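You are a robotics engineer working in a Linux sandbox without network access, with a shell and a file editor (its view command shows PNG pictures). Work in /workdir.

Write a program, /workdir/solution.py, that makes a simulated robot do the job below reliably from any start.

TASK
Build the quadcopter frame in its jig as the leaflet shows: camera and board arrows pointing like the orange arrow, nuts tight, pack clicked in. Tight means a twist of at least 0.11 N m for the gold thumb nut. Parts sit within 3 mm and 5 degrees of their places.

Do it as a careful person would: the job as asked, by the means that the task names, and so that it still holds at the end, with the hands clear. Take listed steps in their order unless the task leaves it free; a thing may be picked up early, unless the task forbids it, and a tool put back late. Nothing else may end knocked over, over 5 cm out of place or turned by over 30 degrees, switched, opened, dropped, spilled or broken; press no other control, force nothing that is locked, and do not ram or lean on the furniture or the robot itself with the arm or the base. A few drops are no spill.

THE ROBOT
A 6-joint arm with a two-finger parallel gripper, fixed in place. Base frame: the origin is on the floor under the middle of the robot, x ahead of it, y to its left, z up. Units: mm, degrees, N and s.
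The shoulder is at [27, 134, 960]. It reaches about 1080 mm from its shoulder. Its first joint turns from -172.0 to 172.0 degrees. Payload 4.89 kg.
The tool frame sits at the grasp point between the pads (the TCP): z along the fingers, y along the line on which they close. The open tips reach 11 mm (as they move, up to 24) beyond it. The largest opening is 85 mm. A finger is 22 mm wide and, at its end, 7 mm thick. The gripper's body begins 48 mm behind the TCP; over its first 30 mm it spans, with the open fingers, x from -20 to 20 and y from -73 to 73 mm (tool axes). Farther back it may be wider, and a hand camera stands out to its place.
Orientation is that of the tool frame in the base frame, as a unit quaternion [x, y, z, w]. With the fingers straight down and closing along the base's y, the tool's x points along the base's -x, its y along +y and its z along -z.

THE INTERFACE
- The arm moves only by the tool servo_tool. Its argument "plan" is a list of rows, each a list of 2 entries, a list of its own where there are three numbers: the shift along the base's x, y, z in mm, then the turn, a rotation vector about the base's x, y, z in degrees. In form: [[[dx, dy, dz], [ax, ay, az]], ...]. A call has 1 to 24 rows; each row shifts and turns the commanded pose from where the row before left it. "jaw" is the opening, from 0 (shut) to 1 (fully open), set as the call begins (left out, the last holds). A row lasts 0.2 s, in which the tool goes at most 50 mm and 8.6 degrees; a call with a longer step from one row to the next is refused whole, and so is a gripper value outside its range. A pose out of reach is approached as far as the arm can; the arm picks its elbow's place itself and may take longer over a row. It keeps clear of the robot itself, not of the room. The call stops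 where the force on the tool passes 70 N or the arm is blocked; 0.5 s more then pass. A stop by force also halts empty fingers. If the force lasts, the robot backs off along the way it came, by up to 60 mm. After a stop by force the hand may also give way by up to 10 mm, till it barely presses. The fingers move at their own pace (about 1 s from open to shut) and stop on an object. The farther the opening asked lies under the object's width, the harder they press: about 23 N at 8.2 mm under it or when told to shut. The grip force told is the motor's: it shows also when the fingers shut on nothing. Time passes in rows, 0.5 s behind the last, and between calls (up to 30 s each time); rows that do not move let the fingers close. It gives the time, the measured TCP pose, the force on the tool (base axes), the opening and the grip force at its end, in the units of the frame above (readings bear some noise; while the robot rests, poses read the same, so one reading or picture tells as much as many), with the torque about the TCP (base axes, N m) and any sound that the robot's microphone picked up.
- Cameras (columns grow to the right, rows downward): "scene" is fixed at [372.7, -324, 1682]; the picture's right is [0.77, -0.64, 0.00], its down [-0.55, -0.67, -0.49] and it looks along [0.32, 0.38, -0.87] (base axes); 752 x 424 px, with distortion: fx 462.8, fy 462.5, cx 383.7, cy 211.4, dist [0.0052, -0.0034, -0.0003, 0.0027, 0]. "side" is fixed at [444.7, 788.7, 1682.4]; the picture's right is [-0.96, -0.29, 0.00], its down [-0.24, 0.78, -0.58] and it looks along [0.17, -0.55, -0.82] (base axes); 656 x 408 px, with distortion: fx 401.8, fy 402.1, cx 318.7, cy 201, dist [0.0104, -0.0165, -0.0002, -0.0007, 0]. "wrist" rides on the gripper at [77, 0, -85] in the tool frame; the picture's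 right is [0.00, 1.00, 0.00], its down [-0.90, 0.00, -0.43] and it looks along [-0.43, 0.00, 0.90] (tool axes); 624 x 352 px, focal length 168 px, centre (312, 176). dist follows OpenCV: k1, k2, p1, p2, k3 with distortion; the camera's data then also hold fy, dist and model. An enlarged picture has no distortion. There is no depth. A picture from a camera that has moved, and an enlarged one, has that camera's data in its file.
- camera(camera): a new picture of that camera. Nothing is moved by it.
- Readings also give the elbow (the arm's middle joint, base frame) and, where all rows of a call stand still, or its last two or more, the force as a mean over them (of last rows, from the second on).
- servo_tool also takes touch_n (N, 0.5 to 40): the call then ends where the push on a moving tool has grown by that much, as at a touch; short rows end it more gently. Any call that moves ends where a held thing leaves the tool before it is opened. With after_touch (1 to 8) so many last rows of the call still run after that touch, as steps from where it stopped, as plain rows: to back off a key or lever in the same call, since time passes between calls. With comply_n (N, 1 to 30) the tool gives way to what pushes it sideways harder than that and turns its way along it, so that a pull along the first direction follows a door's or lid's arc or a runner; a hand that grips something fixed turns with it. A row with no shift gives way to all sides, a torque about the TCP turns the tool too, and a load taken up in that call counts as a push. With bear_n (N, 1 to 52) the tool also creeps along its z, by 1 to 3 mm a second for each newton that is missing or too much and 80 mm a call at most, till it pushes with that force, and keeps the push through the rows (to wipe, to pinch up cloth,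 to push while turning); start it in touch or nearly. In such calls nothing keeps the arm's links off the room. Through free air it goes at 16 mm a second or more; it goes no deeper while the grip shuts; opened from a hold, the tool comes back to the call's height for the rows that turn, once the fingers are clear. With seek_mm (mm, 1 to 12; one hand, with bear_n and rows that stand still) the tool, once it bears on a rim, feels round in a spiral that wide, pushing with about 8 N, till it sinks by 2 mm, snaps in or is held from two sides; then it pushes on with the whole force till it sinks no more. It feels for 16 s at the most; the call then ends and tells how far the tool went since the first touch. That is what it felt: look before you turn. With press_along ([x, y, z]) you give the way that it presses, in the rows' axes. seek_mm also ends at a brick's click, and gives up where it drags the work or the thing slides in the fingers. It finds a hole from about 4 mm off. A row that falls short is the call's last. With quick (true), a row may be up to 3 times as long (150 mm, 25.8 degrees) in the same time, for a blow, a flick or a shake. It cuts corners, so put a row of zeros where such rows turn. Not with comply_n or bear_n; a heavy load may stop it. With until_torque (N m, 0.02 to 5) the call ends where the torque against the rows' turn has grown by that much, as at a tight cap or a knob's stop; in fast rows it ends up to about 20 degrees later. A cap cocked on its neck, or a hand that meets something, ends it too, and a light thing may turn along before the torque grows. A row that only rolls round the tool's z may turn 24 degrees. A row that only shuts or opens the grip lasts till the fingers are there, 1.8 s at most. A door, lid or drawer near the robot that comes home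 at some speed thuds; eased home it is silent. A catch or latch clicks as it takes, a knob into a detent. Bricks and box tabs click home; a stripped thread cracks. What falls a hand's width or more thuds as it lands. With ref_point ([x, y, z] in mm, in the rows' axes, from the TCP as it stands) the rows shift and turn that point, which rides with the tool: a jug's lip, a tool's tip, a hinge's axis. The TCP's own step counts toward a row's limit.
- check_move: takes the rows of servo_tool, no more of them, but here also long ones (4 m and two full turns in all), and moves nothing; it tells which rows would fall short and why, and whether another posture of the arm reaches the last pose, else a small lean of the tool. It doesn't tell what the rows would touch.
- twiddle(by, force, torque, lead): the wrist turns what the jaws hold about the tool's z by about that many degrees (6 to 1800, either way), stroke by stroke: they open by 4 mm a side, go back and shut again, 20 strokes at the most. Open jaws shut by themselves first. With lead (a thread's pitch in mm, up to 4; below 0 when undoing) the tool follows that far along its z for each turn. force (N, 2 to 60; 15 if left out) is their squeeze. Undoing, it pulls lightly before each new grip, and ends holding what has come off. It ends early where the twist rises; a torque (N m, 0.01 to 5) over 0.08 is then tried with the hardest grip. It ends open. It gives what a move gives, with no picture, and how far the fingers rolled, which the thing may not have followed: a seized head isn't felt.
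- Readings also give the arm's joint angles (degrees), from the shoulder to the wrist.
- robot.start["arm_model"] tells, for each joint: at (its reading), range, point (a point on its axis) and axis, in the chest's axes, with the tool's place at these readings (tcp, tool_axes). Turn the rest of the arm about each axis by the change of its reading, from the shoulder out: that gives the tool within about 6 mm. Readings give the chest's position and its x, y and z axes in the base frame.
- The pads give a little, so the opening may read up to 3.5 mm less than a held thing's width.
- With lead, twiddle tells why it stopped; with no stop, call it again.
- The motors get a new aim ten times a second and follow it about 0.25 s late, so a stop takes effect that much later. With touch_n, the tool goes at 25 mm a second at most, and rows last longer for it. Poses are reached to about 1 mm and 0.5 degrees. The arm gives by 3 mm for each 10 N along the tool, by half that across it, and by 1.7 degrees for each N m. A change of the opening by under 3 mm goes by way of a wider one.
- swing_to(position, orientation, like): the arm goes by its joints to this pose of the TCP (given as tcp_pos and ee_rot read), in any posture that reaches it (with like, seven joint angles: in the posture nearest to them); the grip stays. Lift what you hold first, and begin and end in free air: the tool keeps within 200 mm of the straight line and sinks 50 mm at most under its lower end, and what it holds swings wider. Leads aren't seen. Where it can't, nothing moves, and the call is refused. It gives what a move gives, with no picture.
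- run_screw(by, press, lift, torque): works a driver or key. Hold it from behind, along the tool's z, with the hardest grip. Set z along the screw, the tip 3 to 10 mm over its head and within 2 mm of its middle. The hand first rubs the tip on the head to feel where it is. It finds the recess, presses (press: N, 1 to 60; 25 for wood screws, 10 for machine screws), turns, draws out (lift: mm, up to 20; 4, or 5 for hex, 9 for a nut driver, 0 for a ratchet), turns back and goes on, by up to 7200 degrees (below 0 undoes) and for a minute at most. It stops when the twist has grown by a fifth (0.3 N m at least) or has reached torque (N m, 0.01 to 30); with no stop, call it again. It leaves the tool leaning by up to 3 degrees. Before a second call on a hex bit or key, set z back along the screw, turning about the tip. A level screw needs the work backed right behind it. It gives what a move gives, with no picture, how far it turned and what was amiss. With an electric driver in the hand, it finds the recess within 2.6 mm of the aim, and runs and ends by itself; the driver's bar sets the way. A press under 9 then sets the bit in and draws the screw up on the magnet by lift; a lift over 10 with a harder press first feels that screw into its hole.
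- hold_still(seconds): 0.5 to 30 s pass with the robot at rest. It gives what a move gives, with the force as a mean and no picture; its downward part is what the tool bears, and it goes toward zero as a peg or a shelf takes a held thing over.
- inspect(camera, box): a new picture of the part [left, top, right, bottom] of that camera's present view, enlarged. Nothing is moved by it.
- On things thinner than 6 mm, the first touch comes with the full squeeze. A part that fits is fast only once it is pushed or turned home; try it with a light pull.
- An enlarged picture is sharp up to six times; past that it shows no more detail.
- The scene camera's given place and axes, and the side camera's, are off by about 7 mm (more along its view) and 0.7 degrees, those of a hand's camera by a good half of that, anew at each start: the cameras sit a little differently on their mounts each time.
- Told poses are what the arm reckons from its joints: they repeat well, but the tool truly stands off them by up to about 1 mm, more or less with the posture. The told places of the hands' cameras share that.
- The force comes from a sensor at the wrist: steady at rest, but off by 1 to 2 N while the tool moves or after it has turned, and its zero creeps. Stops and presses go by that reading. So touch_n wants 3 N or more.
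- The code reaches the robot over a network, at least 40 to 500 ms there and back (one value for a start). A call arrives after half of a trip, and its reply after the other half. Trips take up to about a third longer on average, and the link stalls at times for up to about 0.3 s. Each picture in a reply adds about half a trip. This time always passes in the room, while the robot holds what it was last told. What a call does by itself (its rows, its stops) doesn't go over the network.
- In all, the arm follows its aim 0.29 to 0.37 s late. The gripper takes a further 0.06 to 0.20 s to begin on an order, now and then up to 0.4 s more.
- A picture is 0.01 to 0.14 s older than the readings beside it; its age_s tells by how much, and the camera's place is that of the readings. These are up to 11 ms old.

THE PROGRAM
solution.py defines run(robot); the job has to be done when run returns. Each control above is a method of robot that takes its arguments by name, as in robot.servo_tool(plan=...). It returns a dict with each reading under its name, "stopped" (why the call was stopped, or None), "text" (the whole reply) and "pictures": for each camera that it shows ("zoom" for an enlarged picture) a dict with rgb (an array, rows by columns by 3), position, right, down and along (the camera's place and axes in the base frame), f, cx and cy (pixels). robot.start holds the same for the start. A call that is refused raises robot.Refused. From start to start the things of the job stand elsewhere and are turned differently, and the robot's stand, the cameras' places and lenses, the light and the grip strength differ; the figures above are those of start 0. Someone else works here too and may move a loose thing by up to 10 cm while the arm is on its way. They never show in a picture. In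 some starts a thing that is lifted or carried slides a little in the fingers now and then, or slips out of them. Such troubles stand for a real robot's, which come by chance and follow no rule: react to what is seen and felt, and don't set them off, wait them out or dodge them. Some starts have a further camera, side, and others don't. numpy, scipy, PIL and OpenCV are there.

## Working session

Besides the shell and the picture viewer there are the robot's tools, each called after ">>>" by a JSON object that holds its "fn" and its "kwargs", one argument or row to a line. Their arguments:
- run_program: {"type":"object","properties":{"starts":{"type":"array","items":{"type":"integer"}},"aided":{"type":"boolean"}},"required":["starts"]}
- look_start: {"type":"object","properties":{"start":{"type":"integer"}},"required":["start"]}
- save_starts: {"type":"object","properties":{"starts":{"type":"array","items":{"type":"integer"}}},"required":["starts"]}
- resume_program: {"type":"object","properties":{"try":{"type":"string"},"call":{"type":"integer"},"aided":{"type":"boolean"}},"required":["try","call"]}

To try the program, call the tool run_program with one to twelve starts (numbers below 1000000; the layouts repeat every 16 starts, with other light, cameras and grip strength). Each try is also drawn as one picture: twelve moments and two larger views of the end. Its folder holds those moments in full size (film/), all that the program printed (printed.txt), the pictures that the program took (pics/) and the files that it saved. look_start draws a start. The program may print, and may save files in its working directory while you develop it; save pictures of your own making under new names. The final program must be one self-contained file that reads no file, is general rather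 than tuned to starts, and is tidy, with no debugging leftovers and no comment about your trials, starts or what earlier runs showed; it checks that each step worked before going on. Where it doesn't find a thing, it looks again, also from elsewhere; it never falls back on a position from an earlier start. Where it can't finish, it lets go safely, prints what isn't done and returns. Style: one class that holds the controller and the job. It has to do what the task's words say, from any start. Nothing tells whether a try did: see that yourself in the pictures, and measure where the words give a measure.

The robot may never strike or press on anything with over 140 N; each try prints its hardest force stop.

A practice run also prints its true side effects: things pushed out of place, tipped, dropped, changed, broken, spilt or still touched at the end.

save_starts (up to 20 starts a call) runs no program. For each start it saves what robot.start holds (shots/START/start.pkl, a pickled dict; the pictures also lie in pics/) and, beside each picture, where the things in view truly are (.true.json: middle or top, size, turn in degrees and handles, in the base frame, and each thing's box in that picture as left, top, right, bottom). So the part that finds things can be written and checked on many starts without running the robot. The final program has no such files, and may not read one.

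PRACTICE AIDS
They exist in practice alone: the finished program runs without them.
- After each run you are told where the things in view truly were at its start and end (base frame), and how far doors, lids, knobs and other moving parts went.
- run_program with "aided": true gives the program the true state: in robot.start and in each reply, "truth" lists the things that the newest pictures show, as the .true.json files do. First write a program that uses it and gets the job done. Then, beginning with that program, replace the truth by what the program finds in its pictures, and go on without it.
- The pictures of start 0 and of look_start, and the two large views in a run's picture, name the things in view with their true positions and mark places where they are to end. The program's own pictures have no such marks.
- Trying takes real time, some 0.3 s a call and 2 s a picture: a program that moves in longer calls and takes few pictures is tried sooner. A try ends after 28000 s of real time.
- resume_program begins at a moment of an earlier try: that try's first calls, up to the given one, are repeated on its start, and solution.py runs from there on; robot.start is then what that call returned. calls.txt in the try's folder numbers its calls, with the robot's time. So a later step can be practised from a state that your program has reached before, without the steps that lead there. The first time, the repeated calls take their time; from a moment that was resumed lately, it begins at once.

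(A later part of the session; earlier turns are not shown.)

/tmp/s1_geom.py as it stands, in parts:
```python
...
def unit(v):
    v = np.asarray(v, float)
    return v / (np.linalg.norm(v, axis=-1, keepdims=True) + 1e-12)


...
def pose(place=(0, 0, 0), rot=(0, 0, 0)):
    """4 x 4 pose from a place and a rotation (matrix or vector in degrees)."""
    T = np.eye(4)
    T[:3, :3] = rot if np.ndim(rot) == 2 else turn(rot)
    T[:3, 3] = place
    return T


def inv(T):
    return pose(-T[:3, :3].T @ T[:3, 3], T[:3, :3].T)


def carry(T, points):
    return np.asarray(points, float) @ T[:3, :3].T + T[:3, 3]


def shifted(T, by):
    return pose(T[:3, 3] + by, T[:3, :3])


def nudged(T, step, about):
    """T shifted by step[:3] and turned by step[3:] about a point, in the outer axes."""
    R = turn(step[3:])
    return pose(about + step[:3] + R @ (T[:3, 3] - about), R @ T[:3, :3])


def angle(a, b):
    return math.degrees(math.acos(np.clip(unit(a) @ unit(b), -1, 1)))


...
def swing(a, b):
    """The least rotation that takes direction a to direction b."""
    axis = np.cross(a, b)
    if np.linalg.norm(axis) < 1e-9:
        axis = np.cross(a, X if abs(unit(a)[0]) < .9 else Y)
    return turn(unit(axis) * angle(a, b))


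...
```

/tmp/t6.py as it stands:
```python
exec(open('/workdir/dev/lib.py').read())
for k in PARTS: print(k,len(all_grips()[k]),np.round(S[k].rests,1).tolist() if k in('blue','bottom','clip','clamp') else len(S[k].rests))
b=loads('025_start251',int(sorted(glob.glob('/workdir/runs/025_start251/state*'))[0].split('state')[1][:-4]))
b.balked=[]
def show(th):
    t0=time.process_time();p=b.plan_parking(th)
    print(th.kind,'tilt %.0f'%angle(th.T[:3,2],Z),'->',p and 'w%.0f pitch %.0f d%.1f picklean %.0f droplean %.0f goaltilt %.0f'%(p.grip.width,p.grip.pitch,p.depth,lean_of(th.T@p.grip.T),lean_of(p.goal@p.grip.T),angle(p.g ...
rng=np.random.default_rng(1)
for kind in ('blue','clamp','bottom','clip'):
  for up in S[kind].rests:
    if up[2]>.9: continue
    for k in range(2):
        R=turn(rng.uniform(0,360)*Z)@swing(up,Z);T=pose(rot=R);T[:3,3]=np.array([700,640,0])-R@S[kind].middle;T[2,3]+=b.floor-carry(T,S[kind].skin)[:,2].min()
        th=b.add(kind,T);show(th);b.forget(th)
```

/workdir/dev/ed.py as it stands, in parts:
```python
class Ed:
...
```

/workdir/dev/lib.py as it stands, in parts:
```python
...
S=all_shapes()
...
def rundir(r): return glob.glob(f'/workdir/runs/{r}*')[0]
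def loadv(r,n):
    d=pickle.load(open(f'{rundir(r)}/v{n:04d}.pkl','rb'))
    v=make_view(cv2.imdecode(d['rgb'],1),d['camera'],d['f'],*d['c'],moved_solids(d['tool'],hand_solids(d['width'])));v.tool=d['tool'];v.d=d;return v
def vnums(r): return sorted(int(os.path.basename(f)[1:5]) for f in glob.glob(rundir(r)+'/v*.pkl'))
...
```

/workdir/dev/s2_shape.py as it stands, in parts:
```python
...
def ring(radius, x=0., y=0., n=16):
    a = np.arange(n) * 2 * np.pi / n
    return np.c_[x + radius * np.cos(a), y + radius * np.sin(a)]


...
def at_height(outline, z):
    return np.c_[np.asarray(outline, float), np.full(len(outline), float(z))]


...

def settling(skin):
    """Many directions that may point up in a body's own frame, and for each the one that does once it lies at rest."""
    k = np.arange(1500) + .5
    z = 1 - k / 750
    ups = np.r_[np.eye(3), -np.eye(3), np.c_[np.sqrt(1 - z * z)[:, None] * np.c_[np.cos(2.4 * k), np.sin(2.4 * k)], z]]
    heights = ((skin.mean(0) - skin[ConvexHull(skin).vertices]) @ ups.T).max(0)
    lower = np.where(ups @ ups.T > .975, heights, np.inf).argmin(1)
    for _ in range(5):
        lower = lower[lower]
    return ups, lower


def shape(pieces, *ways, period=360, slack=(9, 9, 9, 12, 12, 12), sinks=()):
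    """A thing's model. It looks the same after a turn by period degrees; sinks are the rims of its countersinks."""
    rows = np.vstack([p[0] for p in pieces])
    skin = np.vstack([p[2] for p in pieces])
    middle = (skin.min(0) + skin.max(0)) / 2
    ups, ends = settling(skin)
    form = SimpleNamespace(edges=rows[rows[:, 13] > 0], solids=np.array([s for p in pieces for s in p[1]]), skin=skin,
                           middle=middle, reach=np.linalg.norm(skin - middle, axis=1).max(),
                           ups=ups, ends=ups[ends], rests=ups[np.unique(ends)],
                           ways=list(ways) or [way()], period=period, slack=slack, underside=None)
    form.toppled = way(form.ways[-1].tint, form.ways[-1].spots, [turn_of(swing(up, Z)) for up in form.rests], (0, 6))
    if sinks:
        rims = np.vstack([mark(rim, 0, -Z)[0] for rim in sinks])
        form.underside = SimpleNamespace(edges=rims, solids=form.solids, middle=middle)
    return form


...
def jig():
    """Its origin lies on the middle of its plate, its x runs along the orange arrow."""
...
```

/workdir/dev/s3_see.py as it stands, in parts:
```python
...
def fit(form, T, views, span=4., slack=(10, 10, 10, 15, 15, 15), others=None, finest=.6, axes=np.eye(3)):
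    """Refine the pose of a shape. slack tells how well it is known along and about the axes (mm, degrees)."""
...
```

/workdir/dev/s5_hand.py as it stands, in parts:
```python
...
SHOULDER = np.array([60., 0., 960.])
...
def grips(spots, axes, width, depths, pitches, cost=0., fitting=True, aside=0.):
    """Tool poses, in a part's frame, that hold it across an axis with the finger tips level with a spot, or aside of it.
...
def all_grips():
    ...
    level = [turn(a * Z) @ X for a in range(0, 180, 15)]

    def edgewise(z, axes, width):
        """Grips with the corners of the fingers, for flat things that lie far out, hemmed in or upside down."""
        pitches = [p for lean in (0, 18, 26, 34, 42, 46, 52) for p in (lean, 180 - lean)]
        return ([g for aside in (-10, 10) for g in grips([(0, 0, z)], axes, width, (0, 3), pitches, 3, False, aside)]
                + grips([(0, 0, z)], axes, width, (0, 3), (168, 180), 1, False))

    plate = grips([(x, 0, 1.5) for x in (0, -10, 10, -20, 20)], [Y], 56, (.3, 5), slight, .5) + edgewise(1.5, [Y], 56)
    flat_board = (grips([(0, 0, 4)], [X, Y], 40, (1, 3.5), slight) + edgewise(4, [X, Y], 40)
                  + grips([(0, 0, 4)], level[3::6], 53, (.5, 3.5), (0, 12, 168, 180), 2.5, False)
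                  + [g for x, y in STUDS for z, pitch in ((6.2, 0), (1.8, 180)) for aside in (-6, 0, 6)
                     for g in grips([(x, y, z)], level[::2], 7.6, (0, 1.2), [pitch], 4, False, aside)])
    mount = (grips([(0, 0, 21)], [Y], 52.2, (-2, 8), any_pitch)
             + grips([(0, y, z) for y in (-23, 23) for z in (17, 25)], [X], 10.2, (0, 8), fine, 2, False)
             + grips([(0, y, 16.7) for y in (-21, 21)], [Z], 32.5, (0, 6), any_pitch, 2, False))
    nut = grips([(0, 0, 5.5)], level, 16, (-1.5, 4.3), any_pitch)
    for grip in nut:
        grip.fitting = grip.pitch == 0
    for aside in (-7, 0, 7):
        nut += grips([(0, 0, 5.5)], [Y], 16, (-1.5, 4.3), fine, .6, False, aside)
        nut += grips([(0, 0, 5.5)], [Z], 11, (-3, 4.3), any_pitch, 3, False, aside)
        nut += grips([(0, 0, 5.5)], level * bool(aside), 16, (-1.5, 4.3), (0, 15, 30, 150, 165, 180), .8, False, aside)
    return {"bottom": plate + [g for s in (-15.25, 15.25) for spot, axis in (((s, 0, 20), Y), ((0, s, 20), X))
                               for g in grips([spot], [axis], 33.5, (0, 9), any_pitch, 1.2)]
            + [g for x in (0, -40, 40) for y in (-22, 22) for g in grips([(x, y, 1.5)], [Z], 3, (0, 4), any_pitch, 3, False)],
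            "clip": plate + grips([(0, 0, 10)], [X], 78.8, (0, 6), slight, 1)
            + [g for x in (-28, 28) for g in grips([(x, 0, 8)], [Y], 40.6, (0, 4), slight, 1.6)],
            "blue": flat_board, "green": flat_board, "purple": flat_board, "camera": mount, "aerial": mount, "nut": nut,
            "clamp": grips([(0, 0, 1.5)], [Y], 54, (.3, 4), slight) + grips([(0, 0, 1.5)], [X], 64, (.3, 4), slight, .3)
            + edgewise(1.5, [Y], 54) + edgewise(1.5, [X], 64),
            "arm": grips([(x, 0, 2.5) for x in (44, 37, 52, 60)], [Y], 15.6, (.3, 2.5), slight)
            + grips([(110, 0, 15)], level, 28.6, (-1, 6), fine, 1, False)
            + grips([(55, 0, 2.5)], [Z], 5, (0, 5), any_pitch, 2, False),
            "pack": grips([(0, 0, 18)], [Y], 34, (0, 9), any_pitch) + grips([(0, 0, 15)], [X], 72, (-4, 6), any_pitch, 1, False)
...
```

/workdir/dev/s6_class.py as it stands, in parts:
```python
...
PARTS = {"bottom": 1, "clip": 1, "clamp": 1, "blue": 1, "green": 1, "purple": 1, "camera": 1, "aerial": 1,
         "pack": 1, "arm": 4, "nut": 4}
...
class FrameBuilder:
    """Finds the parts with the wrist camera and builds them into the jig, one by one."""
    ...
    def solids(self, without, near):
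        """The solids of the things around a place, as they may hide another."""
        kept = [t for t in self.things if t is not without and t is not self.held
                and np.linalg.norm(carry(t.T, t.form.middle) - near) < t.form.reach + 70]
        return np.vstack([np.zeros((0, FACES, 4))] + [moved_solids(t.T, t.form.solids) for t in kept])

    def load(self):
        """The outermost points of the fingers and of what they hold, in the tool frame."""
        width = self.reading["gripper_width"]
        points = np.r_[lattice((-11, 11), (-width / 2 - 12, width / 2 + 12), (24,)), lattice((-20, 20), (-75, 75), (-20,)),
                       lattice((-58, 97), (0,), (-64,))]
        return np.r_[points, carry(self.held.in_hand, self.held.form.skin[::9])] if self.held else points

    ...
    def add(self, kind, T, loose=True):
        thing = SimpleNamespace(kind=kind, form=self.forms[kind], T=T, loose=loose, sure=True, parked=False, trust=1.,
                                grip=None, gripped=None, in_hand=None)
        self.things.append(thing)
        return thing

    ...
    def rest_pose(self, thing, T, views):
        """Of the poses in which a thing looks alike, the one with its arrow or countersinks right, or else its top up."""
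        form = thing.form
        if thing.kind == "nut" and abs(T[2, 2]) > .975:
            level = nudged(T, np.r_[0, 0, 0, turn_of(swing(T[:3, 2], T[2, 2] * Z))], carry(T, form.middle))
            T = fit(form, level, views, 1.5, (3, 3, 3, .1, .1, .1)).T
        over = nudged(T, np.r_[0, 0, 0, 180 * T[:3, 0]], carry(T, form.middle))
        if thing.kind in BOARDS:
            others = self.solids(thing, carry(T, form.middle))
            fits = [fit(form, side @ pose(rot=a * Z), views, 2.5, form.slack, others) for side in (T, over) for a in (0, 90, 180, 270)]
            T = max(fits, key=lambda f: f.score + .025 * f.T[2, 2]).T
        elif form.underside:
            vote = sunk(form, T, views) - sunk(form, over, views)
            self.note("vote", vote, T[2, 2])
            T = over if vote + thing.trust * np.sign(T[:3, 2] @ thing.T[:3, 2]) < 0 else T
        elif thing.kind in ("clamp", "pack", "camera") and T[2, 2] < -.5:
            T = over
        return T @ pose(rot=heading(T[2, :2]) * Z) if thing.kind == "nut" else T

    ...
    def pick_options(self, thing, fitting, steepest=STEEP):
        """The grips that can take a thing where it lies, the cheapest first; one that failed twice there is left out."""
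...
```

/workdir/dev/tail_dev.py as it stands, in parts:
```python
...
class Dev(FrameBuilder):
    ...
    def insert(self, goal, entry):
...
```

```bash
cd /workdir/dev; cat lib.py | head -100; cat > /tmp/t7.py <<'E'
exec(open('/workdir/dev/lib.py').read())
for k in PARTS:
    f=S[k]
    print(k)
    for r in f.rests:
        share=(abs(f.ends-r).sum(1)<1e-6).mean()
        print('   ',np.round(r,2),'%.3f'%share)
E
python /tmp/t7.py
```

```text
import sys,os,json,glob,time,pickle
sys.path.insert(0,'/workdir/dev')
import u as U
PAR=json.load(open('/workdir/dev/par.json')) if os.path.exists('/workdir/dev/par.json') else {}
USED={}
def P(name,default):
    USED[name]=PAR.get(name,default); return USED[name]
for _f in sorted(glob.glob('/workdir/dev/s[0-5]_*.py')): exec(compile(open(_f).read(),_f,'exec'))
exec(compile(open('/workdir/dev/s6_class.py').read()+open('/workdir/dev/s7_job.py').read(),'/workdir/dev/s6_class.py','exec'))
def told(p):
    C=np.array([p['right'],p['down'],p['along']]).T; u_,_,vt=np.linalg.svd(C); return pose(p['position'],u_@vt)
def vw(p,x=np.zeros(6)):
    v=make_view(p['rgb'],told(p)@pose(x[:3],x[3:]),p['f'],p['cx'],p['cy']); v.told=told(p); return v
def draw(view,items,scale=1,others=None):
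    im=cv2.resize(view.rgb,None,fx=scale,fy=scale,interpolation=cv2.INTER_CUBIC)
    for form,T in items:
        r,pts,px,n,w=outline_in(view,form,T,others)
        for p,nn in zip(px*scale-.5,n):
            t=np.array([nn[1],-nn[0]])*.8
            cv2.line(im,tuple(((p-t)*16).astype(int)),tuple(((p+t)*16).astype(int)),(0,255,0),1,cv2.LINE_AA,4)
    return im
def crop(view,form,T,scale=2,pad=8):
    im=draw(view,[(form,T)],scale); px=project(view,carry(T,form.skin))*scale
    lo=np.maximum(px.min(0)-pad*scale,0).astype(int);hi=(px.max(0)+pad*scale).astype(int)
    return im[lo[1]:hi[1],lo[0]:hi[0]]
def tile(ims,path,W=1500):
    rows=[];cur=[];w=0
    for i in ims:
        if i.size==0: continue
        if cur and w+i.shape[1]>W: rows.append(cur);cur=[];w=0
        cur.append(i);w+=i.shape[1]
    rows.append(cur);W=max(sum(i.shape[1] for i in r) for r in rows)
    g=np.zeros((sum(max(i.shape[0] for i in r) for r in rows),W,3),np.uint8);y=0
    for r in rows:
        x=0
        for i in r: g[y:y+i.shape[0],x:x+i.shape[1]]=i;x+=i.shape[1]
        y+=max(i.shape[0] for i in r)
    cv2.imwrite(path,g[:,:,::-1])
np.set_printoptions(suppress=True,linewidth=200,precision=2)
S=all_shapes()
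def run_of(L): return f'012_start{16+L}' if L<4 else f'013_start{L}'
def loadL(L):
    run='/workdir/runs/'+run_of(L);G=json.load(open(run+'/log.json')); out=[]
    for e,f in zip(G,sorted(glob.glob(run+'/pics/*zoom.png'))):
        p=U.load(f); p.update(e); out.append(p)
    return out
NAMES={'studded':'bottom','motor':'arm','red':'clamp','blue s':'blue','green':'green','purple':'purple','orange':'camera','blue a':'aerial','clip':'clip','gold':'nut','yellow':'pack'}
def kind_of(n): return [v for k,v in NAMES.items() if n.startswith(k)][0]
def truthL(L):
    out={}
    for s in (L,L+16):
      for f in glob.glob(f'/workdir/shots/{s}/pics/*.true.json'):
        for t in json.load(open(f))['things']: out[t['name'],tuple(t['centre'])]=dict(t,kind=kind_of(t['name']))
    return list(out.values())
def jig0(L):
    th=[t for t in truthL(L) if t['kind']=='clamp'][0];R=turn((0,0,th['yaw']+90));J=np.array(th['centre'])-R@[70,-202,0];J[2]=746
    return pose(J,(0,0,th['yaw']))
def calib(V,T,form,x=np.zeros(6)):
    x=x.copy()
    for span in (8,6,4,2.5,1.5,1,.7,.7):
        ms=[]
        for v in V:
            v.camera=v.told@pose(x[:3],x[3:]); m=measure(v,form,T,span)
            if m is None: continue
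            g=m.J[:,:3];R=v.camera[:3,:3]
            m.J=np.c_[m.J,-g@R,-np.radians(np.cross(m.points-v.camera[:3,3],g))@R]; ms.append(m)
        m=joined(ms);K=np.diag(1/np.r_[[30.]*6,[5.]*3,[1.]*3]**2)
        st,H=settle(m,m.J,span*np.array([.5,.5,.4,.33,.27,.22]),K,np.r_[np.zeros(6),-x])
        T=nudged(T,st[:6],carry(T,form.middle));x=x+st[6:]
    return x,T,np.sqrt(np.diag(np.linalg.inv(H)))
def mosaic(V,T,Sc=1.25,z=0,box=(-600,600,-320,340),grid=True):
  xs,ys=np.meshgrid(np.arange(box[0],box[1],1/Sc),np.arange(box[3],box[2],-1/Sc))
  W=carry(T,np.stack([xs,ys,0*xs+z],-1));out=np.zeros(xs.shape+(3,),np.uint8);best=np.full(xs.shape,1e9)
  for v in V:
    q=project(v,W);r=cv2.remap(v.rgb,(q-.5).astype(np.float32),None,cv2.INTER_CUBIC)
    d=np.linalg.norm(W-v.camera[:3,3],axis=-1);d[(q<1).any(-1)|(q>v.size-1).any(-1)]=2e9
    m=d<best;out[m]=r[m];best[m]=d[m]
  if grid:
    for a in range(-600,600,grid*50):
        c=int((a-box[0])*Sc)
        if 0<=c<out.shape[1]: out[::5,c]=(255,255,0);cv2.putText(out,str(a),(c+1,10),0,.35,(255,0,255),1)
    for a in range(-300,440,grid*50):
        c=int((box[3]-a)*Sc)
        if 0<=c<out.shape[0]: out[c,::5]=(255,255,0);cv2.putText(out,str(a),(1,c-1),0,.35,(255,0,255),1)
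  return out
def rundir(r): return glob.glob(f'/workdir/runs/{r}*')[0]
def loadv(r,n):
    d=pickle.load(open(f'{rundir(r)}/v{n:04d}.pkl','rb'))
    v=make_view(cv2.imdecode(d['rgb'],1),d['camera'],d['f'],*d['c'],moved_solids(d['tool'],hand_solids(d['width'])));v.tool=d['tool'];v.d=d;return v
def vnums(r): return sorted(int(os.path.basename(f)[1:5]) for f in glob.glob(rundir(r)+'/v*.pkl'))
def showv(v,scale=1,only=None):
    items=[(S[k],T) for k,T in v.d['things'] if (k in PARTS or k=='jig') and (only is None or k in only)]
    if v.d['held']: items.append((S[v.d['held'][0]],v.tool@v.d['held'][1]))
    return draw(v,items,scale)
class _R: start=dict(tcp_pos=[444,232,1001],ee_rot=[0,1,0,0],gripper_width=85)
def loads(r,n,cls=None):
    b=(cls or FrameBuilder)(_R);vars(b).update(pickle.load(open(f'{rundir(r)}/state{n}.pkl','rb')))
    for t in b.things: t.form=b.forms[t.kind]
    return b
bottom
    [0. 0. 1.] 0.363
    [-0. -1. -0.] 0.187
    [-0. -0. -1.] 0.147
    [-0.    0.87  0.49] 0.023
    [ 0.01  0.99 -0.14] 0.207
    [ 0.98  0.   -0.18] 0.025
    [-0.96 -0.01 -0.28] 0.026
    [-0.   -0.52 -0.85] 0.023
clip
    [0. 1. 0.] 0.066
    [0. 0. 1.] 0.392
    [-0. -1. -0.] 0.041
    [-0. -0. -1.] 0.479
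    [-0.    0.87  0.49] 0.023
clamp
    [0. 1. 0.] 0.031
    [0. 0. 1.] 0.458
    [-1. -0. -0.] 0.011
    [-0. -1. -0.] 0.015
    [-0. -0. -1.] 0.485
blue
    [0. 0. 1.] 0.478
    [-1. -0. -0.] 0.013
    [-0. -1. -0.] 0.013
    [-0. -0. -1.] 0.497
green
    [0. 0. 1.] 0.478
    [-1. -0. -0.] 0.013
    [-0. -1. -0.] 0.013
    [-0. -0. -1.] 0.496
purple
    [0. 0. 1.] 0.478
    [-1. -0. -0.] 0.013
    [-0. -1. -0.] 0.013
    [-0. -0. -1.] 0.497
camera
    [1. 0. 0.] 0.367
    [0. 1. 0.] 0.011
    [0. 0. 1.] 0.076
    [-1. -0. -0.] 0.027
    [-0. -0. -1.] 0.046
    [-0.54  0.    0.84] 0.139
    [-0.72  0.69  0.01] 0.083
    [-0.72 -0.69 -0.06] 0.092
    [-0.43 -0.   -0.9 ] 0.140
    [ 0.38 -0.01 -0.92] 0.019
aerial
    [-1. -0. -0.] 0.225
    [ 0.57 -0.02  0.82] 0.276
    [ 0.55 -0.71  0.44] 0.029
    [ 0.35 -0.93  0.07] 0.127
    [ 0.32  0.95 -0.01] 0.115
    [-0.32  0.02 -0.95] 0.227
pack
    [1. 0. 0.] 0.052
    [0. 1. 0.] 0.197
    [0. 0. 1.] 0.246
    [-1. -0. -0.] 0.049
    [-0. -1. -0.] 0.208
    [-0. -0. -1.] 0.248
arm
    [0. 0. 1.] 0.280
    [ 0.09 -0.9   0.44] 0.035
    [ 0.06  1.   -0.06] 0.349
    [ 0.09 -0.98 -0.19] 0.336
nut
    [0. 0. 1.] 0.212
    [-0. -0. -1.] 0.250
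    [-0.98  0.2   0.01] 0.038
    [ 0.59 -0.81  0.01] 0.030
    [0.63 0.78 0.  ] 0.037
    [-0.99 -0.15  0.  ] 0.031
    [ 0.83 -0.56  0.  ] 0.037
    [-0.24  0.97  0.  ] 0.030
    [-0.48 -0.88 -0.  ] 0.037
    [ 0.95  0.32 -0.  ] 0.060
    [-0.88 -0.48 -0.01] 0.038
    [ 0.97 -0.24 -0.01] 0.030
    [-0.56  0.83 -0.01] 0.037
    [-0.15 -0.99 -0.01] 0.024
    [-0.81  0.59 -0.02] 0.029
    [ 0.2  -0.98 -0.02] 0.039
    [ 0.19  0.98 -0.03] 0.040
```

```bash
cd /workdir/dev; cat ed.py; python - <<'E'
import sys; sys.path.insert(0,'/workdir/dev')
from ed import Ed
e=Ed('s2_shape.py')
s=open('s2_shape.py').read()
a=s.index('def settling(skin):'); b=s.index('def shape(pieces')
new='''def settling(skin):
    """In a body's own frame: the directions that can point up at rest, many others, and the rest that each topples to."""
    shell = ConvexHull(skin)

    def height(ups):
        return (ups @ (skin.mean(0) - skin[shell.vertices]).T).max(-1)

    def lowest_nearby(ups):
        return np.where(ups @ ups.T > .975, height(ups), np.inf).argmin(1)

    rocked = unit(at_height(ring(.12, n=72), 1))
    rests = np.array([up for up in -shell.equations[:, :3] if height(rocked @ swing(Z, up).T).min() > height(up)])
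    rests = rests[np.unique(lowest_nearby(rests))]
    k = np.arange(1500) + .5
    z = 1 - k / 750
    ups = np.r_[rests, np.c_[np.sqrt(1 - z * z)[:, None] * np.c_[np.cos(2.4 * k), np.sin(2.4 * k)], z]]
    lower = lowest_nearby(ups)
    for _ in range(5):
        lower = lower[lower]
    return rests, ups, rests[(ups[lower] @ rests.T).argmax(1)]


'''
s=s[:a]+new+s[b:]
s=s.replace("    ups, ends = settling(skin)\n","    rests, ups, ends = settling(skin)\n").replace("ups=ups, ends=ups[ends], rests=ups[np.unique(ends)],","rests=rests, ups=ups, ends=ends,")
open('s2_shape.py','w').write(s)
s=open('s5_hand.py').read()
old='''            + [g for x in (0, -40, 40) for y in (-22, 22) for g in grips([(x, y, 1.5)], [Z], 3, (0, 4), any_pitch, 3, False)],
'''
assert old in s
s=s.replace("1.2)]\n"+old,"1.2)],\n")
s=s.replace('''    plate = grips([(x, 0, 1.5) for x in (0, -10, 10, -20, 20)], [Y], 56, (.3, 5), slight, .5) + edgewise(1.5, [Y], 56)
''','''    plate = (grips([(x, 0, 1.5) for x in (0, -10, 10, -20, 20)], [Y], 56, (.3, 5), slight, .5) + edgewise(1.5, [Y], 56)
             + [g for x in (0, -45, 45) for y in (-22, 22) for g in grips([(x, y, 1.5)], [Z], 3, (0, 4), any_pitch, 3, False)])
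''')
open('s5_hand.py','w').write(s)
E
time python /tmp/t7.py; python /tmp/t6.py
```

```text
class Ed:
    def __init__(s,f): s.f='/workdir/dev/'+f; s.s=open(s.f).read()
    def rep(s,a,b):
        assert s.s.count(a)==1,(s.s.count(a),a); s.s=s.s.replace(a,b); return s
    def cut(s,a,b,new):
        i=s.s.index(a); j=s.s.index(b,i) if b else len(s.s); s.s=s.s[:i]+new+s.s[j:]; return s
    def save(s): open(s.f,'w').write(s.s)
bottom
    [-0. -0.  1.] 0.365
    [-0.    0.99 -0.12] 0.230
    [ 0.97  0.   -0.23] 0.025
    [ 0. -0. -1.] 0.168
    [-0.97 -0.   -0.23] 0.026
    [-0.   -0.99 -0.12] 0.187
clip
    [ 0.  0. -1.] 0.509
    [-0. -0.  1.] 0.491
clamp
    [-0. -0.  1.] 0.492
    [ 0. -0. -1.] 0.508
blue
    [ 0. -0. -1.] 0.499
    [ 0. -0.  1.] 0.501
green
    [ 0. -0. -1.] 0.499
    [ 0. -0.  1.] 0.501
purple
    [ 0. -0. -1.] 0.499
    [ 0. -0.  1.] 0.501
camera
    [-0.48  0.    0.87] 0.140
    [-0.79 -0.51 -0.35] 0.011
    [-0.79  0.51 -0.35] 0.015
    [-0.7  -0.72  0.  ] 0.091
    [1. 0. 0.] 0.366
    [-0.7   0.72 -0.  ] 0.089
    [-0.5  -0.   -0.87] 0.121
    [-0. -0. -1.] 0.065
    [-0. -0.  1.] 0.076
    [-1. -0.  0.] 0.026
aerial
    [ 0.32 -0.95  0.  ] 0.157
    [-0.28 -0.   -0.96] 0.227
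    [0.55 0.   0.84] 0.276
    [-1. -0. -0.] 0.225
    [0.32 0.95 0.  ] 0.115
pack
    [0. 0. 1.] 0.246
    [-0.  1. -0.] 0.197
    [-1.  0.  0.] 0.049
    [1. 0. 0.] 0.052
    [-0. -1.  0.] 0.208
    [ 0.  0. -1.] 0.248
arm
    [ 0.18 -0.79 -0.59] 0.000
    [ 0.1   0.99 -0.1 ] 0.230
    [ 0.18  0.79 -0.59] 0.120
    [ 0.1  -0.99 -0.1 ] 0.370
    [-0. -0.  1.] 0.280
nut
    [-0.98  0.2  -0.  ] 0.038
    [-0.2   0.98  0.  ] 0.034
    [0.83 0.56 0.  ] 0.035
    [0.98 0.2  0.  ] 0.034
    [-0. -0.  1.] 0.211
    [-0.98 -0.2   0.  ] 0.030
    [-0.56  0.83 -0.  ] 0.033
    [-0.83  0.56 -0.  ] 0.032
    [ 0.56  0.83 -0.  ] 0.031
    [0.2  0.98 0.  ] 0.038
    [-0.2  -0.98  0.  ] 0.032
    [ 0.83 -0.56 -0.  ] 0.036
    [ 0.98 -0.2  -0.  ] 0.030
    [-0.56 -0.83  0.  ] 0.037
    [-0.83 -0.56 -0.  ] 0.036
    [ 0. -0. -1.] 0.248
    [ 0.56 -0.83  0.  ] 0.035
    [ 0.2  -0.98 -0.  ] 0.033
bottom 680 [[-0.0, -0.0, 1.0], [-0.0, 1.0, -0.1], [1.0, 0.0, -0.2], [0.0, -0.0, -1.0], [-1.0, -0.0, -0.2], [-0.0, -1.0, -0.1]]
clip 542 [[0.0, 0.0, -1.0], [-0.0, -0.0, 1.0]]
clamp 256 [[-0.0, -0.0, 1.0], [0.0, -0.0, -1.0]]
blue 568 [[0.0, -0.0, -1.0], [0.0, -0.0, 1.0]]
green 568 2
purple 568 2
camera 528 10
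aerial 528 5
pack 336 6
arm 1272 5
nut 1488 18
blue tilt 180 -> w40 pitch 134 d1.2 picklean 46 droplean 56 goaltilt 78 0.5s
blue tilt 180 -> w40 pitch 134 d1.2 picklean 46 droplean 56 goaltilt 78 0.4s
clamp tilt 180 -> w54 pitch 180 d1.2 picklean 0 droplean 0 goaltilt 180 0.5s
clamp tilt 180 -> w54 pitch 180 d1.2 picklean 0 droplean 0 goaltilt 180 0.5s
bottom tilt 97 -> w3 pitch 105 d4.0 picklean 17 droplean 47 goaltilt 45 0.2s
bottom tilt 97 -> w3 pitch 75 d4.0 picklean 17 droplean 47 goaltilt 45 0.2s
bottom tilt 104 -> w3 pitch 45 d4.0 picklean 47 droplean 53 goaltilt 58 0.2s
bottom tilt 104 -> w3 pitch 45 d4.0 picklean 47 droplean 53 goaltilt 58 0.3s
bottom tilt 180 -> w56 pitch 180 d3.0 picklean 0 droplean 44 goaltilt 136 0.3s
bottom tilt 180 -> w56 pitch 138 d3.0 picklean 42 droplean 35 goaltilt 103 0.3s
bottom tilt 104 -> w3 pitch 135 d4.0 picklean 47 droplean 53 goaltilt 58 0.2s
bottom tilt 104 -> w3 pitch 135 d4.0 picklean 47 droplean 53 goaltilt 58 0.2s
bottom tilt 97 -> w34 pitch 60 d9.0 picklean 37 droplean 38 goaltilt 22 0.2s
bottom tilt 97 -> w3 pitch 90 d4.0 picklean 7 droplean 45 goaltilt 45 0.2s
clip tilt 180 -> w56 pitch 134 d3.0 picklean 46 droplean 56 goaltilt 78 0.2s
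clip tilt 180 -> w56 pitch 134 d3.0 picklean 46 droplean 56 goaltilt 78 0.2s
real	0m0.569s
user	0m1.021s
sys	0m0.040s
```

```bash
cd /workdir/dev; cat > /tmp/t8.py <<'E'
exec(open('/workdir/dev/lib.py').read())
import re
rows=[]
for r in sorted(glob.glob('/workdir/runs/02[1256]_start*')):
    r=os.path.basename(r)
    ns=vnums(r)
    b=FrameBuilder(_R) if 'b' not in globals() else b
    for l in open(rundir(r)+'/log.txt'):
        m=re.match(r'\s*(\d+)\s+\S+\s+best_fit <(blue|green|purple) .*-> <fit (\S+) m(\S+) seen\S+ \[\[(.*?)\] \[(.*?)\]\]',l)
        if not m or float(m[4])<.38: continue
        n=int(m[1]);V=[loadv(r,k) for k in [k for k in ns if k<=n][-2:]]
        T=pose(np.array(m[5].split(),float),np.array(m[6].split(),float))
        form=S[m[2]]
        over = nudged(T, np.r_[0, 0, 0, 180 * T[:3, 0]], carry(T, form.middle))
        b.things=[];b.held=None
        for k,TT in V[-1].d['things']:
            if k!=m[2]: b.add(k,TT)
        others=b.solids(None,carry(T,form.middle))
        fits=[fit(form, side @ pose(rot=a * Z), V, 2.5, form.slack, others) for side in (T, over) for a in (0, 90, 180, 270)]
        up=max([f.score for f in fits if f.T[2,2]>0],default=0);dn=max([f.score for f in fits if f.T[2,2]<0],default=0)
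        rows.append((r,n,m[2],up,dn))
        if up-dn<.09: print(r,n,m[2],'up %.2f down %.2f'%(up,dn),'z %.0f'%carry(T,form.middle)[2],flush=True)
d=np.array([x[3]-x[4] for x in rows]);print(len(d),np.percentile(d,[0,5,25,50,100]))
E
time python /tmp/t8.py; python tp.py "range(16)" | tail -40
```

```text
021_start14 231 blue up 0.77 down 0.70 z 759
021_start14 251 green up 0.83 down 0.77 z 758
021_start211 63 green up 0.55 down 0.52 z 758
021_start211 75 blue up 0.56 down 0.54 z 759
021_start211 473 blue up 0.59 down 0.57 z 758
021_start211 493 green up 0.59 down 0.54 z 758
021_start211 513 purple up 0.64 down 0.58 z 759
021_start212 329 blue up 0.81 down 0.77 z 759
021_start212 349 green up 0.78 down 0.74 z 758
021_start212 371 purple up 0.83 down 0.77 z 759
021_start214 55 purple up 0.68 down 0.61 z 759
021_start214 59 green up 0.60 down 0.55 z 759
021_start214 75 blue up 0.60 down 0.53 z 759
021_start214 322 blue up 0.77 down 0.69 z 759
021_start214 344 green up 0.61 down 0.55 z 759
021_start215 293 blue up 0.80 down 0.74 z 759
021_start215 313 green up 0.73 down 0.65 z 758
021_start215 333 purple up 0.78 down 0.71 z 759
021_start217 308 blue up 0.57 down 0.53 z 760
021_start219 235 blue up 0.82 down 0.74 z 759
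021_start223 375 blue up 0.77 down 0.70 z 759
021_start223 395 green up 0.80 down 0.71 z 759
022_start209 214 blue up 0.80 down 0.73 z 759
022_start210 286 purple up 0.81 down 0.72 z 758
022_start216 237 blue up 0.70 down 0.63 z 759
022_start216 257 green up 0.81 down 0.72 z 759
022_start221 300 blue up 0.64 down 0.62 z 758
022_start235 307 blue up 0.66 down 0.58 z 759
022_start235 327 green up 0.76 down 0.69 z 758
025_start229 326 blue up 0.67 down 0.60 z 759
025_start231 55 purple up 0.66 down 0.58 z 760
025_start231 59 green up 0.57 down 0.51 z 759
025_start231 67 blue up 0.50 down 0.43 z 760
025_start231 368 blue up 0.50 down 0.48 z 759
025_start231 388 green up 0.50 down 0.45 z 760
025_start251 222 blue up 0.81 down 0.74 z 760
025_start251 234 blue up 0.78 down 0.75 z 757
025_start251 257 green up 0.79 down 0.71 z 760
025_start251 277 purple up 0.78 down 0.71 z 760
025_start255 357 blue up 0.71 down 0.65 z 759
025_start255 377 green up 0.81 down 0.73 z 758
026_start256 352 green up 0.62 down 0.53 z 760
026_start256 372 purple up 0.74 down 0.67 z 759
026_start256 446 purple up 0.65 down 0.57 z 751
026_start257 55 blue up 0.77 down 0.69 z 759
026_start257 307 blue up 0.80 down 0.71 z 759
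026_start257 333 blue up 0.47 down 0.72 z 748
026_start257 337 blue up 0.46 down 0.71 z 748
026_start257 341 blue up 0.47 down 0.70 z 748
026_start257 345 blue up 0.45 down 0.68 z 749
026_start257 349 blue up 0.43 down 0.62 z 748
026_start257 353 blue up 0.44 down 0.65 z 748
026_start257 357 blue up 0.45 down 0.67 z 748
026_start257 361 blue up 0.45 down 0.68 z 749
026_start257 365 blue up 0.46 down 0.69 z 748
026_start257 369 blue up 0.45 down 0.70 z 749
026_start257 373 blue up 0.45 down 0.71 z 749
026_start257 377 blue up 0.46 down 0.72 z 749
026_start257 381 blue up 0.46 down 0.68 z 749
026_start258 352 blue up 0.67 down 0.59 z 760
026_start258 378 blue up 0.81 down 0.74 z 757
026_start258 411 green up 0.38 down 0.62 z 769
026_start258 415 green up 0.45 down 0.67 z 769
026_start258 419 green up 0.45 down 0.66 z 769
026_start258 423 green up 0.42 down 0.63 z 769
026_start258 427 green up 0.46 down 0.68 z 769
026_start258 431 green up 0.44 down 0.68 z 769
026_start258 435 green up 0.45 down 0.70 z 769
026_start258 439 green up 0.46 down 0.69 z 769
026_start258 443 green up 0.45 down 0.65 z 769
026_start258 447 green up 0.45 down 0.68 z 769
026_start258 451 green up 0.47 down 0.67 z 768
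026_start258 455 green up 0.43 down 0.63 z 769
026_start258 459 green up 0.44 down 0.64 z 769
026_start258 463 green up 0.46 down 0.70 z 769
026_start260 351 blue up 0.76 down 0.68 z 760
026_start262 55 purple up 0.58 down 0.56 z 759
026_start262 59 green up 0.55 down 0.53 z 759
026_start262 75 blue up 0.51 down 0.50 z 759
026_start262 278 blue up 0.53 down 0.54 z 760
026_start262 304 blue up 0.48 down 0.45 z 747
026_start262 308 blue up 0.55 down 0.54 z 747
026_start262 330 green up 0.60 down 0.53 z 759
026_start265 327 green up 0.44 down 0.66 z 757
026_start265 331 green up 0.43 down 0.66 z 757
026_start265 351 green up 0.50 down 0.75 z 757
026_start265 355 green up 0.46 down 0.71 z 757
026_start265 359 green up 0.46 down 0.69 z 757
026_start265 363 green up 0.48 down 0.71 z 757
026_start265 367 green up 0.48 down 0.72 z 757
026_start265 371 green up 0.48 down 0.73 z 757
026_start265 375 green up 0.47 down 0.69 z 757
026_start265 379 green up 0.49 down 0.74 z 757
026_start265 383 green up 0.48 down 0.72 z 757
026_start265 387 green up 0.49 down 0.73 z 757
026_start265 391 green up 0.43 down 0.65 z 757
026_start266 368 blue up 0.63 down 0.59 z 759
026_start266 432 green up 0.70 down 0.64 z 771
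179 [-0.26 -0.24  0.02  0.08  0.16]
0 [nut] [aer/p30/l9/d6.7] bot/l17 arm arm arm/l12/d0.9 [arm/p15.0/l14] arm cla blu gre pur aer/l33 [cam/p22.5/l23] cam cli/l18 nut nut nut nut pac 8s
1 [arm] bot arm arm arm/d1.5 arm/l29/g4 cla blu gre pur NOPARK(aerial) ERR the aerial could not be fitted 9s
2 [arm] [nut] [arm] bot/d3.9 arm arm arm/l15 [arm/p52.5/l33/d4.1] arm cla blu gre pur aer/l33 cam cli/l12 nut nut nut nut/l20 pac 9s
3 [arm/p7.5/l11] [nut] [cam] [nut/p15.0/l10/d0.9] bot arm arm [arm/p52.5/l40/d5.0] arm [arm/p15.0/l15] arm cla blu gre pur [aer/p45.0/l52] aer/l33 cam cli/l29 nut nut [nut/p7.5] nut nut/l24 pac 16s
4 [nut] [arm] [cli] bot arm arm/l13 [arm/p30.0/l29] arm [arm/p7.5/l15] arm cla blu gre pur aer/l32 cam cli nut nut nut [nut/p52.5/l41/d-0.4] nut pac 11s
5 NOPARK(nut) [bot/p15] [nut] [cli/l11] [cam] bot arm arm [arm/p30.0/l23] arm [arm] arm cla blu gre pur aer/l33 cam cli nut nut nut nut/d-0.9 [pac/p15] pac 14s
6 bot arm arm [arm/p22.5/l22] arm [arm/p15.0/l15] arm cla blu gre pur aer/l33 cam cli/l10 nut nut [nut/p15.0/l15] nut [nut/p75.0/l15/d1.6] nut pac 9s
7 [nut] [aer/p30/l11] [arm] bot/l24 arm [arm/p7.5/l11] arm arm/p12/l12/d0.4 [arm/p75/d1.1] arm cla blu gre pur aer/l33 cam cli nut nut nut nut/l25/d2.8 pac 11s
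8 [arm] [nut] bot/l9 arm arm arm/l21/d0.8 arm/p12/l9/d0.4 cla blu gre pur aer/l33 cam cli/l9 nut nut nut [nut/p15/l15/d2.1] nut pac 9s
9 [arm] [aer/p30/l9/d6.7] bot arm arm arm/l13 [arm/p15.0/l11] arm cla blu gre pur aer/l33 cam/p30/l29 cli nut nut nut/d0.5 nut/d-0.1 pac 8s
10 [nut] [arm] bot arm arm [arm/p52.5/l41/d5.0] arm [arm/p15.0/l12] arm cla blu gre pur aer/l33 cam cli/l9 nut nut nut/l23/g4/d-0.7 [nut/p15/d3.2] nut pac 10s
11 bot arm/l9 arm arm/l9 [arm/p15.0/l9] arm cla blu gre/p12/l12 pur aer/p30/l10 cam cli nut nut nut [nut/p15.0/l15] nut [pac/p45/l45] pac 7s
12 [nut] bot/l23 arm arm/l14 [arm/p52.5/l40/d5.0] arm [arm] arm cla blu gre pur aer/l38 cam cli nut nut nut/g4 nut/l32/d3.4 [pac/p30/l22] pac 10s
13 [arm] [arm] [nut] bot arm arm arm arm cla blu gre pur aer/l36 cam cli nut nut nut/l28 [nut/p30/l30] nut pac/p30/l31/d1.6 9s
14 bot arm arm/g4 [arm/p7.5] arm [arm] arm cla blu gre pur [aer/p60/l27] aer/l33 cam cli nut nut nut/l21 nut/l29 pac/p30/l22/d7.7 7s
15 [nut] [cli/l19] [cam/d6.6] [arm/p7.5/l11] bot arm [arm/p30.0/l21] arm [arm] arm [arm] arm cla blu gre/p12/l12 pur aer/l33 cam cli nut nut [nut/p30/l30] nut [nut/p7.5] nut pac 13s
real	0m17.731s
user	0m20.521s
sys	0m0.216s
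```

```bash
cd /workdir/dev; sed -i 's/f.score + .025 \* f.T\[2, 2\]/f.score + .05 * f.T[2, 2]/' s6_class.py; cat tp.py
```

```text
exec(open('/workdir/dev/lib.py').read())
C=pickle.load(open('calibs.pkl','rb'))
class R: start=dict(tcp_pos=[444,232,1001],ee_rot=[0,1,0,0],gripper_width=85)
G=all_grips()
class Sim(FrameBuilder):
    def get_bearings(s): pass
    def take_stock(s,*a): pass
    def circle_jig(s): return []
    def locate(s,t,like):
        v=s.vantages(carry(t.T,t.form.middle),like)
        if not v: s.out.append(f'NOVANT({t.kind})')
        t.T=s.rest_pose(t,t.T,[]); return True
    def pick(s,t,p):
        s.out.append(f'{t.kind[:3]}'+(f'/p{p.grip.pitch}' if p.grip.pitch else '')+(f'/l{lean_of(t.T@p.grip.T):.0f}' if lean_of(t.T@p.grip.T)>8 else '')+(f'/g{p.gap}' if p.gap<7 else '')+(f'/d{p.depth:.1f}' if p.depth<p.grip.depth-.8 else ''));s.held=t;return True
    def set_down(s,g):
        t=s.held;t.parked=True;s.held=None;s.out[-1]='['+s.out[-1]+']'
        R=g[:3,:3]
        if True:
            up=min(t.form.rests,key=lambda u:angle(u,R[2]));R=swing(R@up,Z)@R;g=pose(carry(g,t.form.middle)-R@t.form.middle,R);g[2,3]+=s.floor-carry(g,t.form.skin)[:,2].min()
        t.T=g
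    def insert(s,g,e): return True
    def let_go(s): s.held=None
    def in_place(s,t,g): t.T=g; return True
    def tighten(s): s.held=None; return True
    def move(s,*a,**k): return True
    def plan_parking(s,t,*a):
        r=super().plan_parking(t,*a)
        if not r: s.out.append(f'NOPARK({t.kind})')
        return r
for L in eval(sys.argv[1]):
    b=Sim(R);b.out=[];b.jig=C[L][1];b.floor=b.jig[2,3]-6;b.frame=b.jig@pose(9.7*Z);b.add('jig',b.jig,False)
    for k,T in pickle.load(open(f'world{L}.pkl','rb')):
        if k not in PARTS: T=shifted(T,(b.floor+(0 if k=='leaflet' else 6)-T[2,3])*Z)
        else: T=shifted(T,max(0,b.floor-carry(T,S[k].skin)[:,2].min())*Z)
        if k in PARTS and np.linalg.norm((T[:3,3]-SHOULDER)[:2])>FARTHEST: print('skip',k,T[:3,3]); continue
        b.add(k,T,k in PARTS)
    t=time.time()
    try: b.build()
    except RuntimeError as e: b.out.append('ERR '+str(e))
    o=[x for i,x in enumerate(b.out) if not(i and x==b.out[i-1] and x.startswith('NO'))]
    print(L,' '.join(o),f'{time.time()-t:.0f}s',flush=True)
```

```bash
cd /workdir/dev; cat > /tmp/t9.py <<'E'
exec(open('/workdir/dev/lib.py').read())
C=pickle.load(open('calibs.pkl','rb'))
for L,kind in ((1,'aerial'),(5,'nut')):
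    b=FrameBuilder(_R);b.jig=C[L][1];b.floor=b.jig[2,3]-6;b.frame=b.jig@pose(9.7*Z);b.add('jig',b.jig,False)
    for k,T in pickle.load(open(f'world{L}.pkl','rb')):
        if k not in PARTS: T=shifted(T,(b.floor+(0 if k=='leaflet' else 6)-T[2,3])*Z)
        else: T=shifted(T,max(0,b.floor-carry(T,S[k].skin)[:,2].min())*Z)
        b.add(k,T,k in PARTS)
    for t in b.things:
        print(L,t.kind,carry(inv(b.jig)@t.T,t.form.middle).round(),'tilt %.0f'%angle(t.T[:3,2],Z),'r %.0f'%np.linalg.norm((t.T[:3,3]-SHOULDER)[:2]), (len(b.pick_options(t,False)),len(b.pick_options(t,False,60))) if t.kind==kind else '')
E
python /tmp/t9.py; grep -h "aerial" /workdir/runs/022_start209/log.txt | head -20 | cut -c1-220
```

```text
1 jig [ 0. -0.  4.] tilt 0 r 684 
1 leaflet [-15. 251. 125.] tilt 0 r 856 
1 board tray [289.   4.   7.] tilt 0 r 745 
1 arm tray [-288.   -2.    2.] tilt 0 r 741 
1 plate tray [  25. -186.    2.] tilt 0 r 498 
1 clamp [202.  70.  14.] tilt 1 r 780 
1 blue [295.  71.  12.] tilt 2 r 810 
1 green [378.  72.  13.] tilt 1 r 843 
1 purple [378.  -8.  12.] tilt 0 r 772 
1 camera [125. -83.  10.] tilt 1 r 613 
1 aerial [265. 202.   3.] tilt 33 r 888 (0, 0)
1 clip [ 169. -184.   19.] tilt 1 r 527 
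1 bottom [-248.  -28.   32.] tilt 1 r 701 
1 pack [478. -88.  12.] tilt 7 r 763 
1 arm [-465.   -1.   14.] tilt 0 r 763 
1 arm [-319.  127.   17.] tilt 5 r 883 
1 arm [ -3. -34.  20.] tilt 1 r 619 
1 arm [-171. -185.   22.] tilt 29 r 499 
1 nut [ 23. 125.   0.] tilt 5 r 809 
1 nut [ 371. -186.    4.] tilt 4 r 618 
1 nut [103. 117.   3.] tilt 30 r 809 
1 nut [ 305. -105.    5.] tilt 0 r 653 
5 jig [-0. -0.  4.] tilt 0 r 750 
5 leaflet [ 45. 235. 124.] tilt 0 r 896 
5 board tray [290.   2.   7.] tilt 0 r 751 
5 arm tray [-311.   -1.    3.] tilt 0 r 867 
5 plate tray [  94. -186.    3.] tilt 0 r 552 
5 clamp [202.  70.  13.] tilt 0 r 807 
5 blue [295.  70.  12.] tilt 0 r 818 
5 green [378.  70.  12.] tilt 1 r 837 
5 purple [378. -10.  12.] tilt 1 r 760 
5 camera [-113.    9.   10.] tilt 0 r 791 
5 aerial [ 313. -195.    2.] tilt 33 r 583 
5 clip [  43. -107.   16.] tilt 11 r 636 
5 bottom [-114. -178.   32.] tilt 20 r 623 
5 pack [350. 177.  11.] tilt 8 r 932 
5 arm [-449.   74.   21.] tilt 12 r 1038 
5 arm [-416. -100.   20.] tilt 1 r 783 
5 arm [-300. -150.   17.] tilt 5 r 671 
5 arm [-282.   72.   30.] tilt 1 r 972 
5 nut [202. -34.   5.] tilt 1 r 703 (846, 852)
5 nut [387. -74.   5.] tilt 1 r 703 (1022, 1025)
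5 nut [138. -88.  -1.] tilt 1 r 647 (458, 458)
5 nut [-85. -99.   5.] tilt 0 r 678 (0, 0)
  47   86.6 recognised <clamp [ 814.  -203.3  759.9] yaw 90 tilt 0> <pack [ 654.  -479.5  753.8] yaw 168 tilt 7> <purple [ 733.6 -379.   759.3] yaw -90 tilt 1> <green [ 813.6 -379.2  759.2] yaw 90 tilt 0> <blue [ 813.6 -
 269  569.5   loose_ones aerial -> (<aerial [ 944.3 -266.   748.8] yaw 155 tilt 33>)
 273  577.8     best_fit <aerial [ 944.3 -266.   748.8] yaw 155 tilt 33> (<..>,<..>) 25 -> <fit 0.60 m0.60 seen801 [[ 912.21 -250.42  742.64] [ 43.8 -10.  148.8]]>
 273  577.8   examine <aerial [ 944.3 -266.   748.8] yaw 155 tilt 33> [[ 909.47 -249.44  775.86] [ 30.6 135.4 -11.7]] -> True <aerial [ 945.  -266.2  748.6] yaw 154 tilt 33>
 273  577.8     plan_parking <aerial [ 945.  -266.2  748.6] yaw 154 tilt 33> -> <plan w52.2 at[20.  0. 26.] pitch75 d0.8 gap4 c4.7>
 279  588.3     pick <aerial [ 945.  -266.2  748.6] yaw 154 tilt 33> <plan w52.2 at[20.  0. 26.] pitch75 d0.8 gap4 c4.7> -> True
 284  602.8   park <aerial [ 945.  -266.2  748.6] yaw 154 tilt 33> -> None
 284  602.8   loose_ones aerial -> (<aerial [ 561.5 -465.1  748.7] yaw 90 tilt 33>)
 288  610.9     best_fit <aerial [ 561.5 -465.1  748.7] yaw 90 tilt 33> (<..>,<..>) 25 -> <fit 0.71 m0.71 seen909 [[ 560.73 -429.67  743.01] [ 25.6 -25.5  87.3]]>
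 288  610.9   examine <aerial [ 561.5 -465.1  748.7] yaw 90 tilt 33> [[ 561.59 -451.26  777.52] [-108.6 -108.4  -32.1]] -> True <aerial [ 560.7 -466.1  749.1] yaw 90 tilt 33>
 294  622.6   pick <aerial [ 560.7 -466.1  749.1] yaw 90 tilt 33> <plan w52.2 at[ 0.  0. 41.] pitch0 d8.0 gap7 c1.1> -> True
 305  649.5 fit_part aerial [[-70.   0.   3.] [0. 0. 0.]] 43 -> None
```

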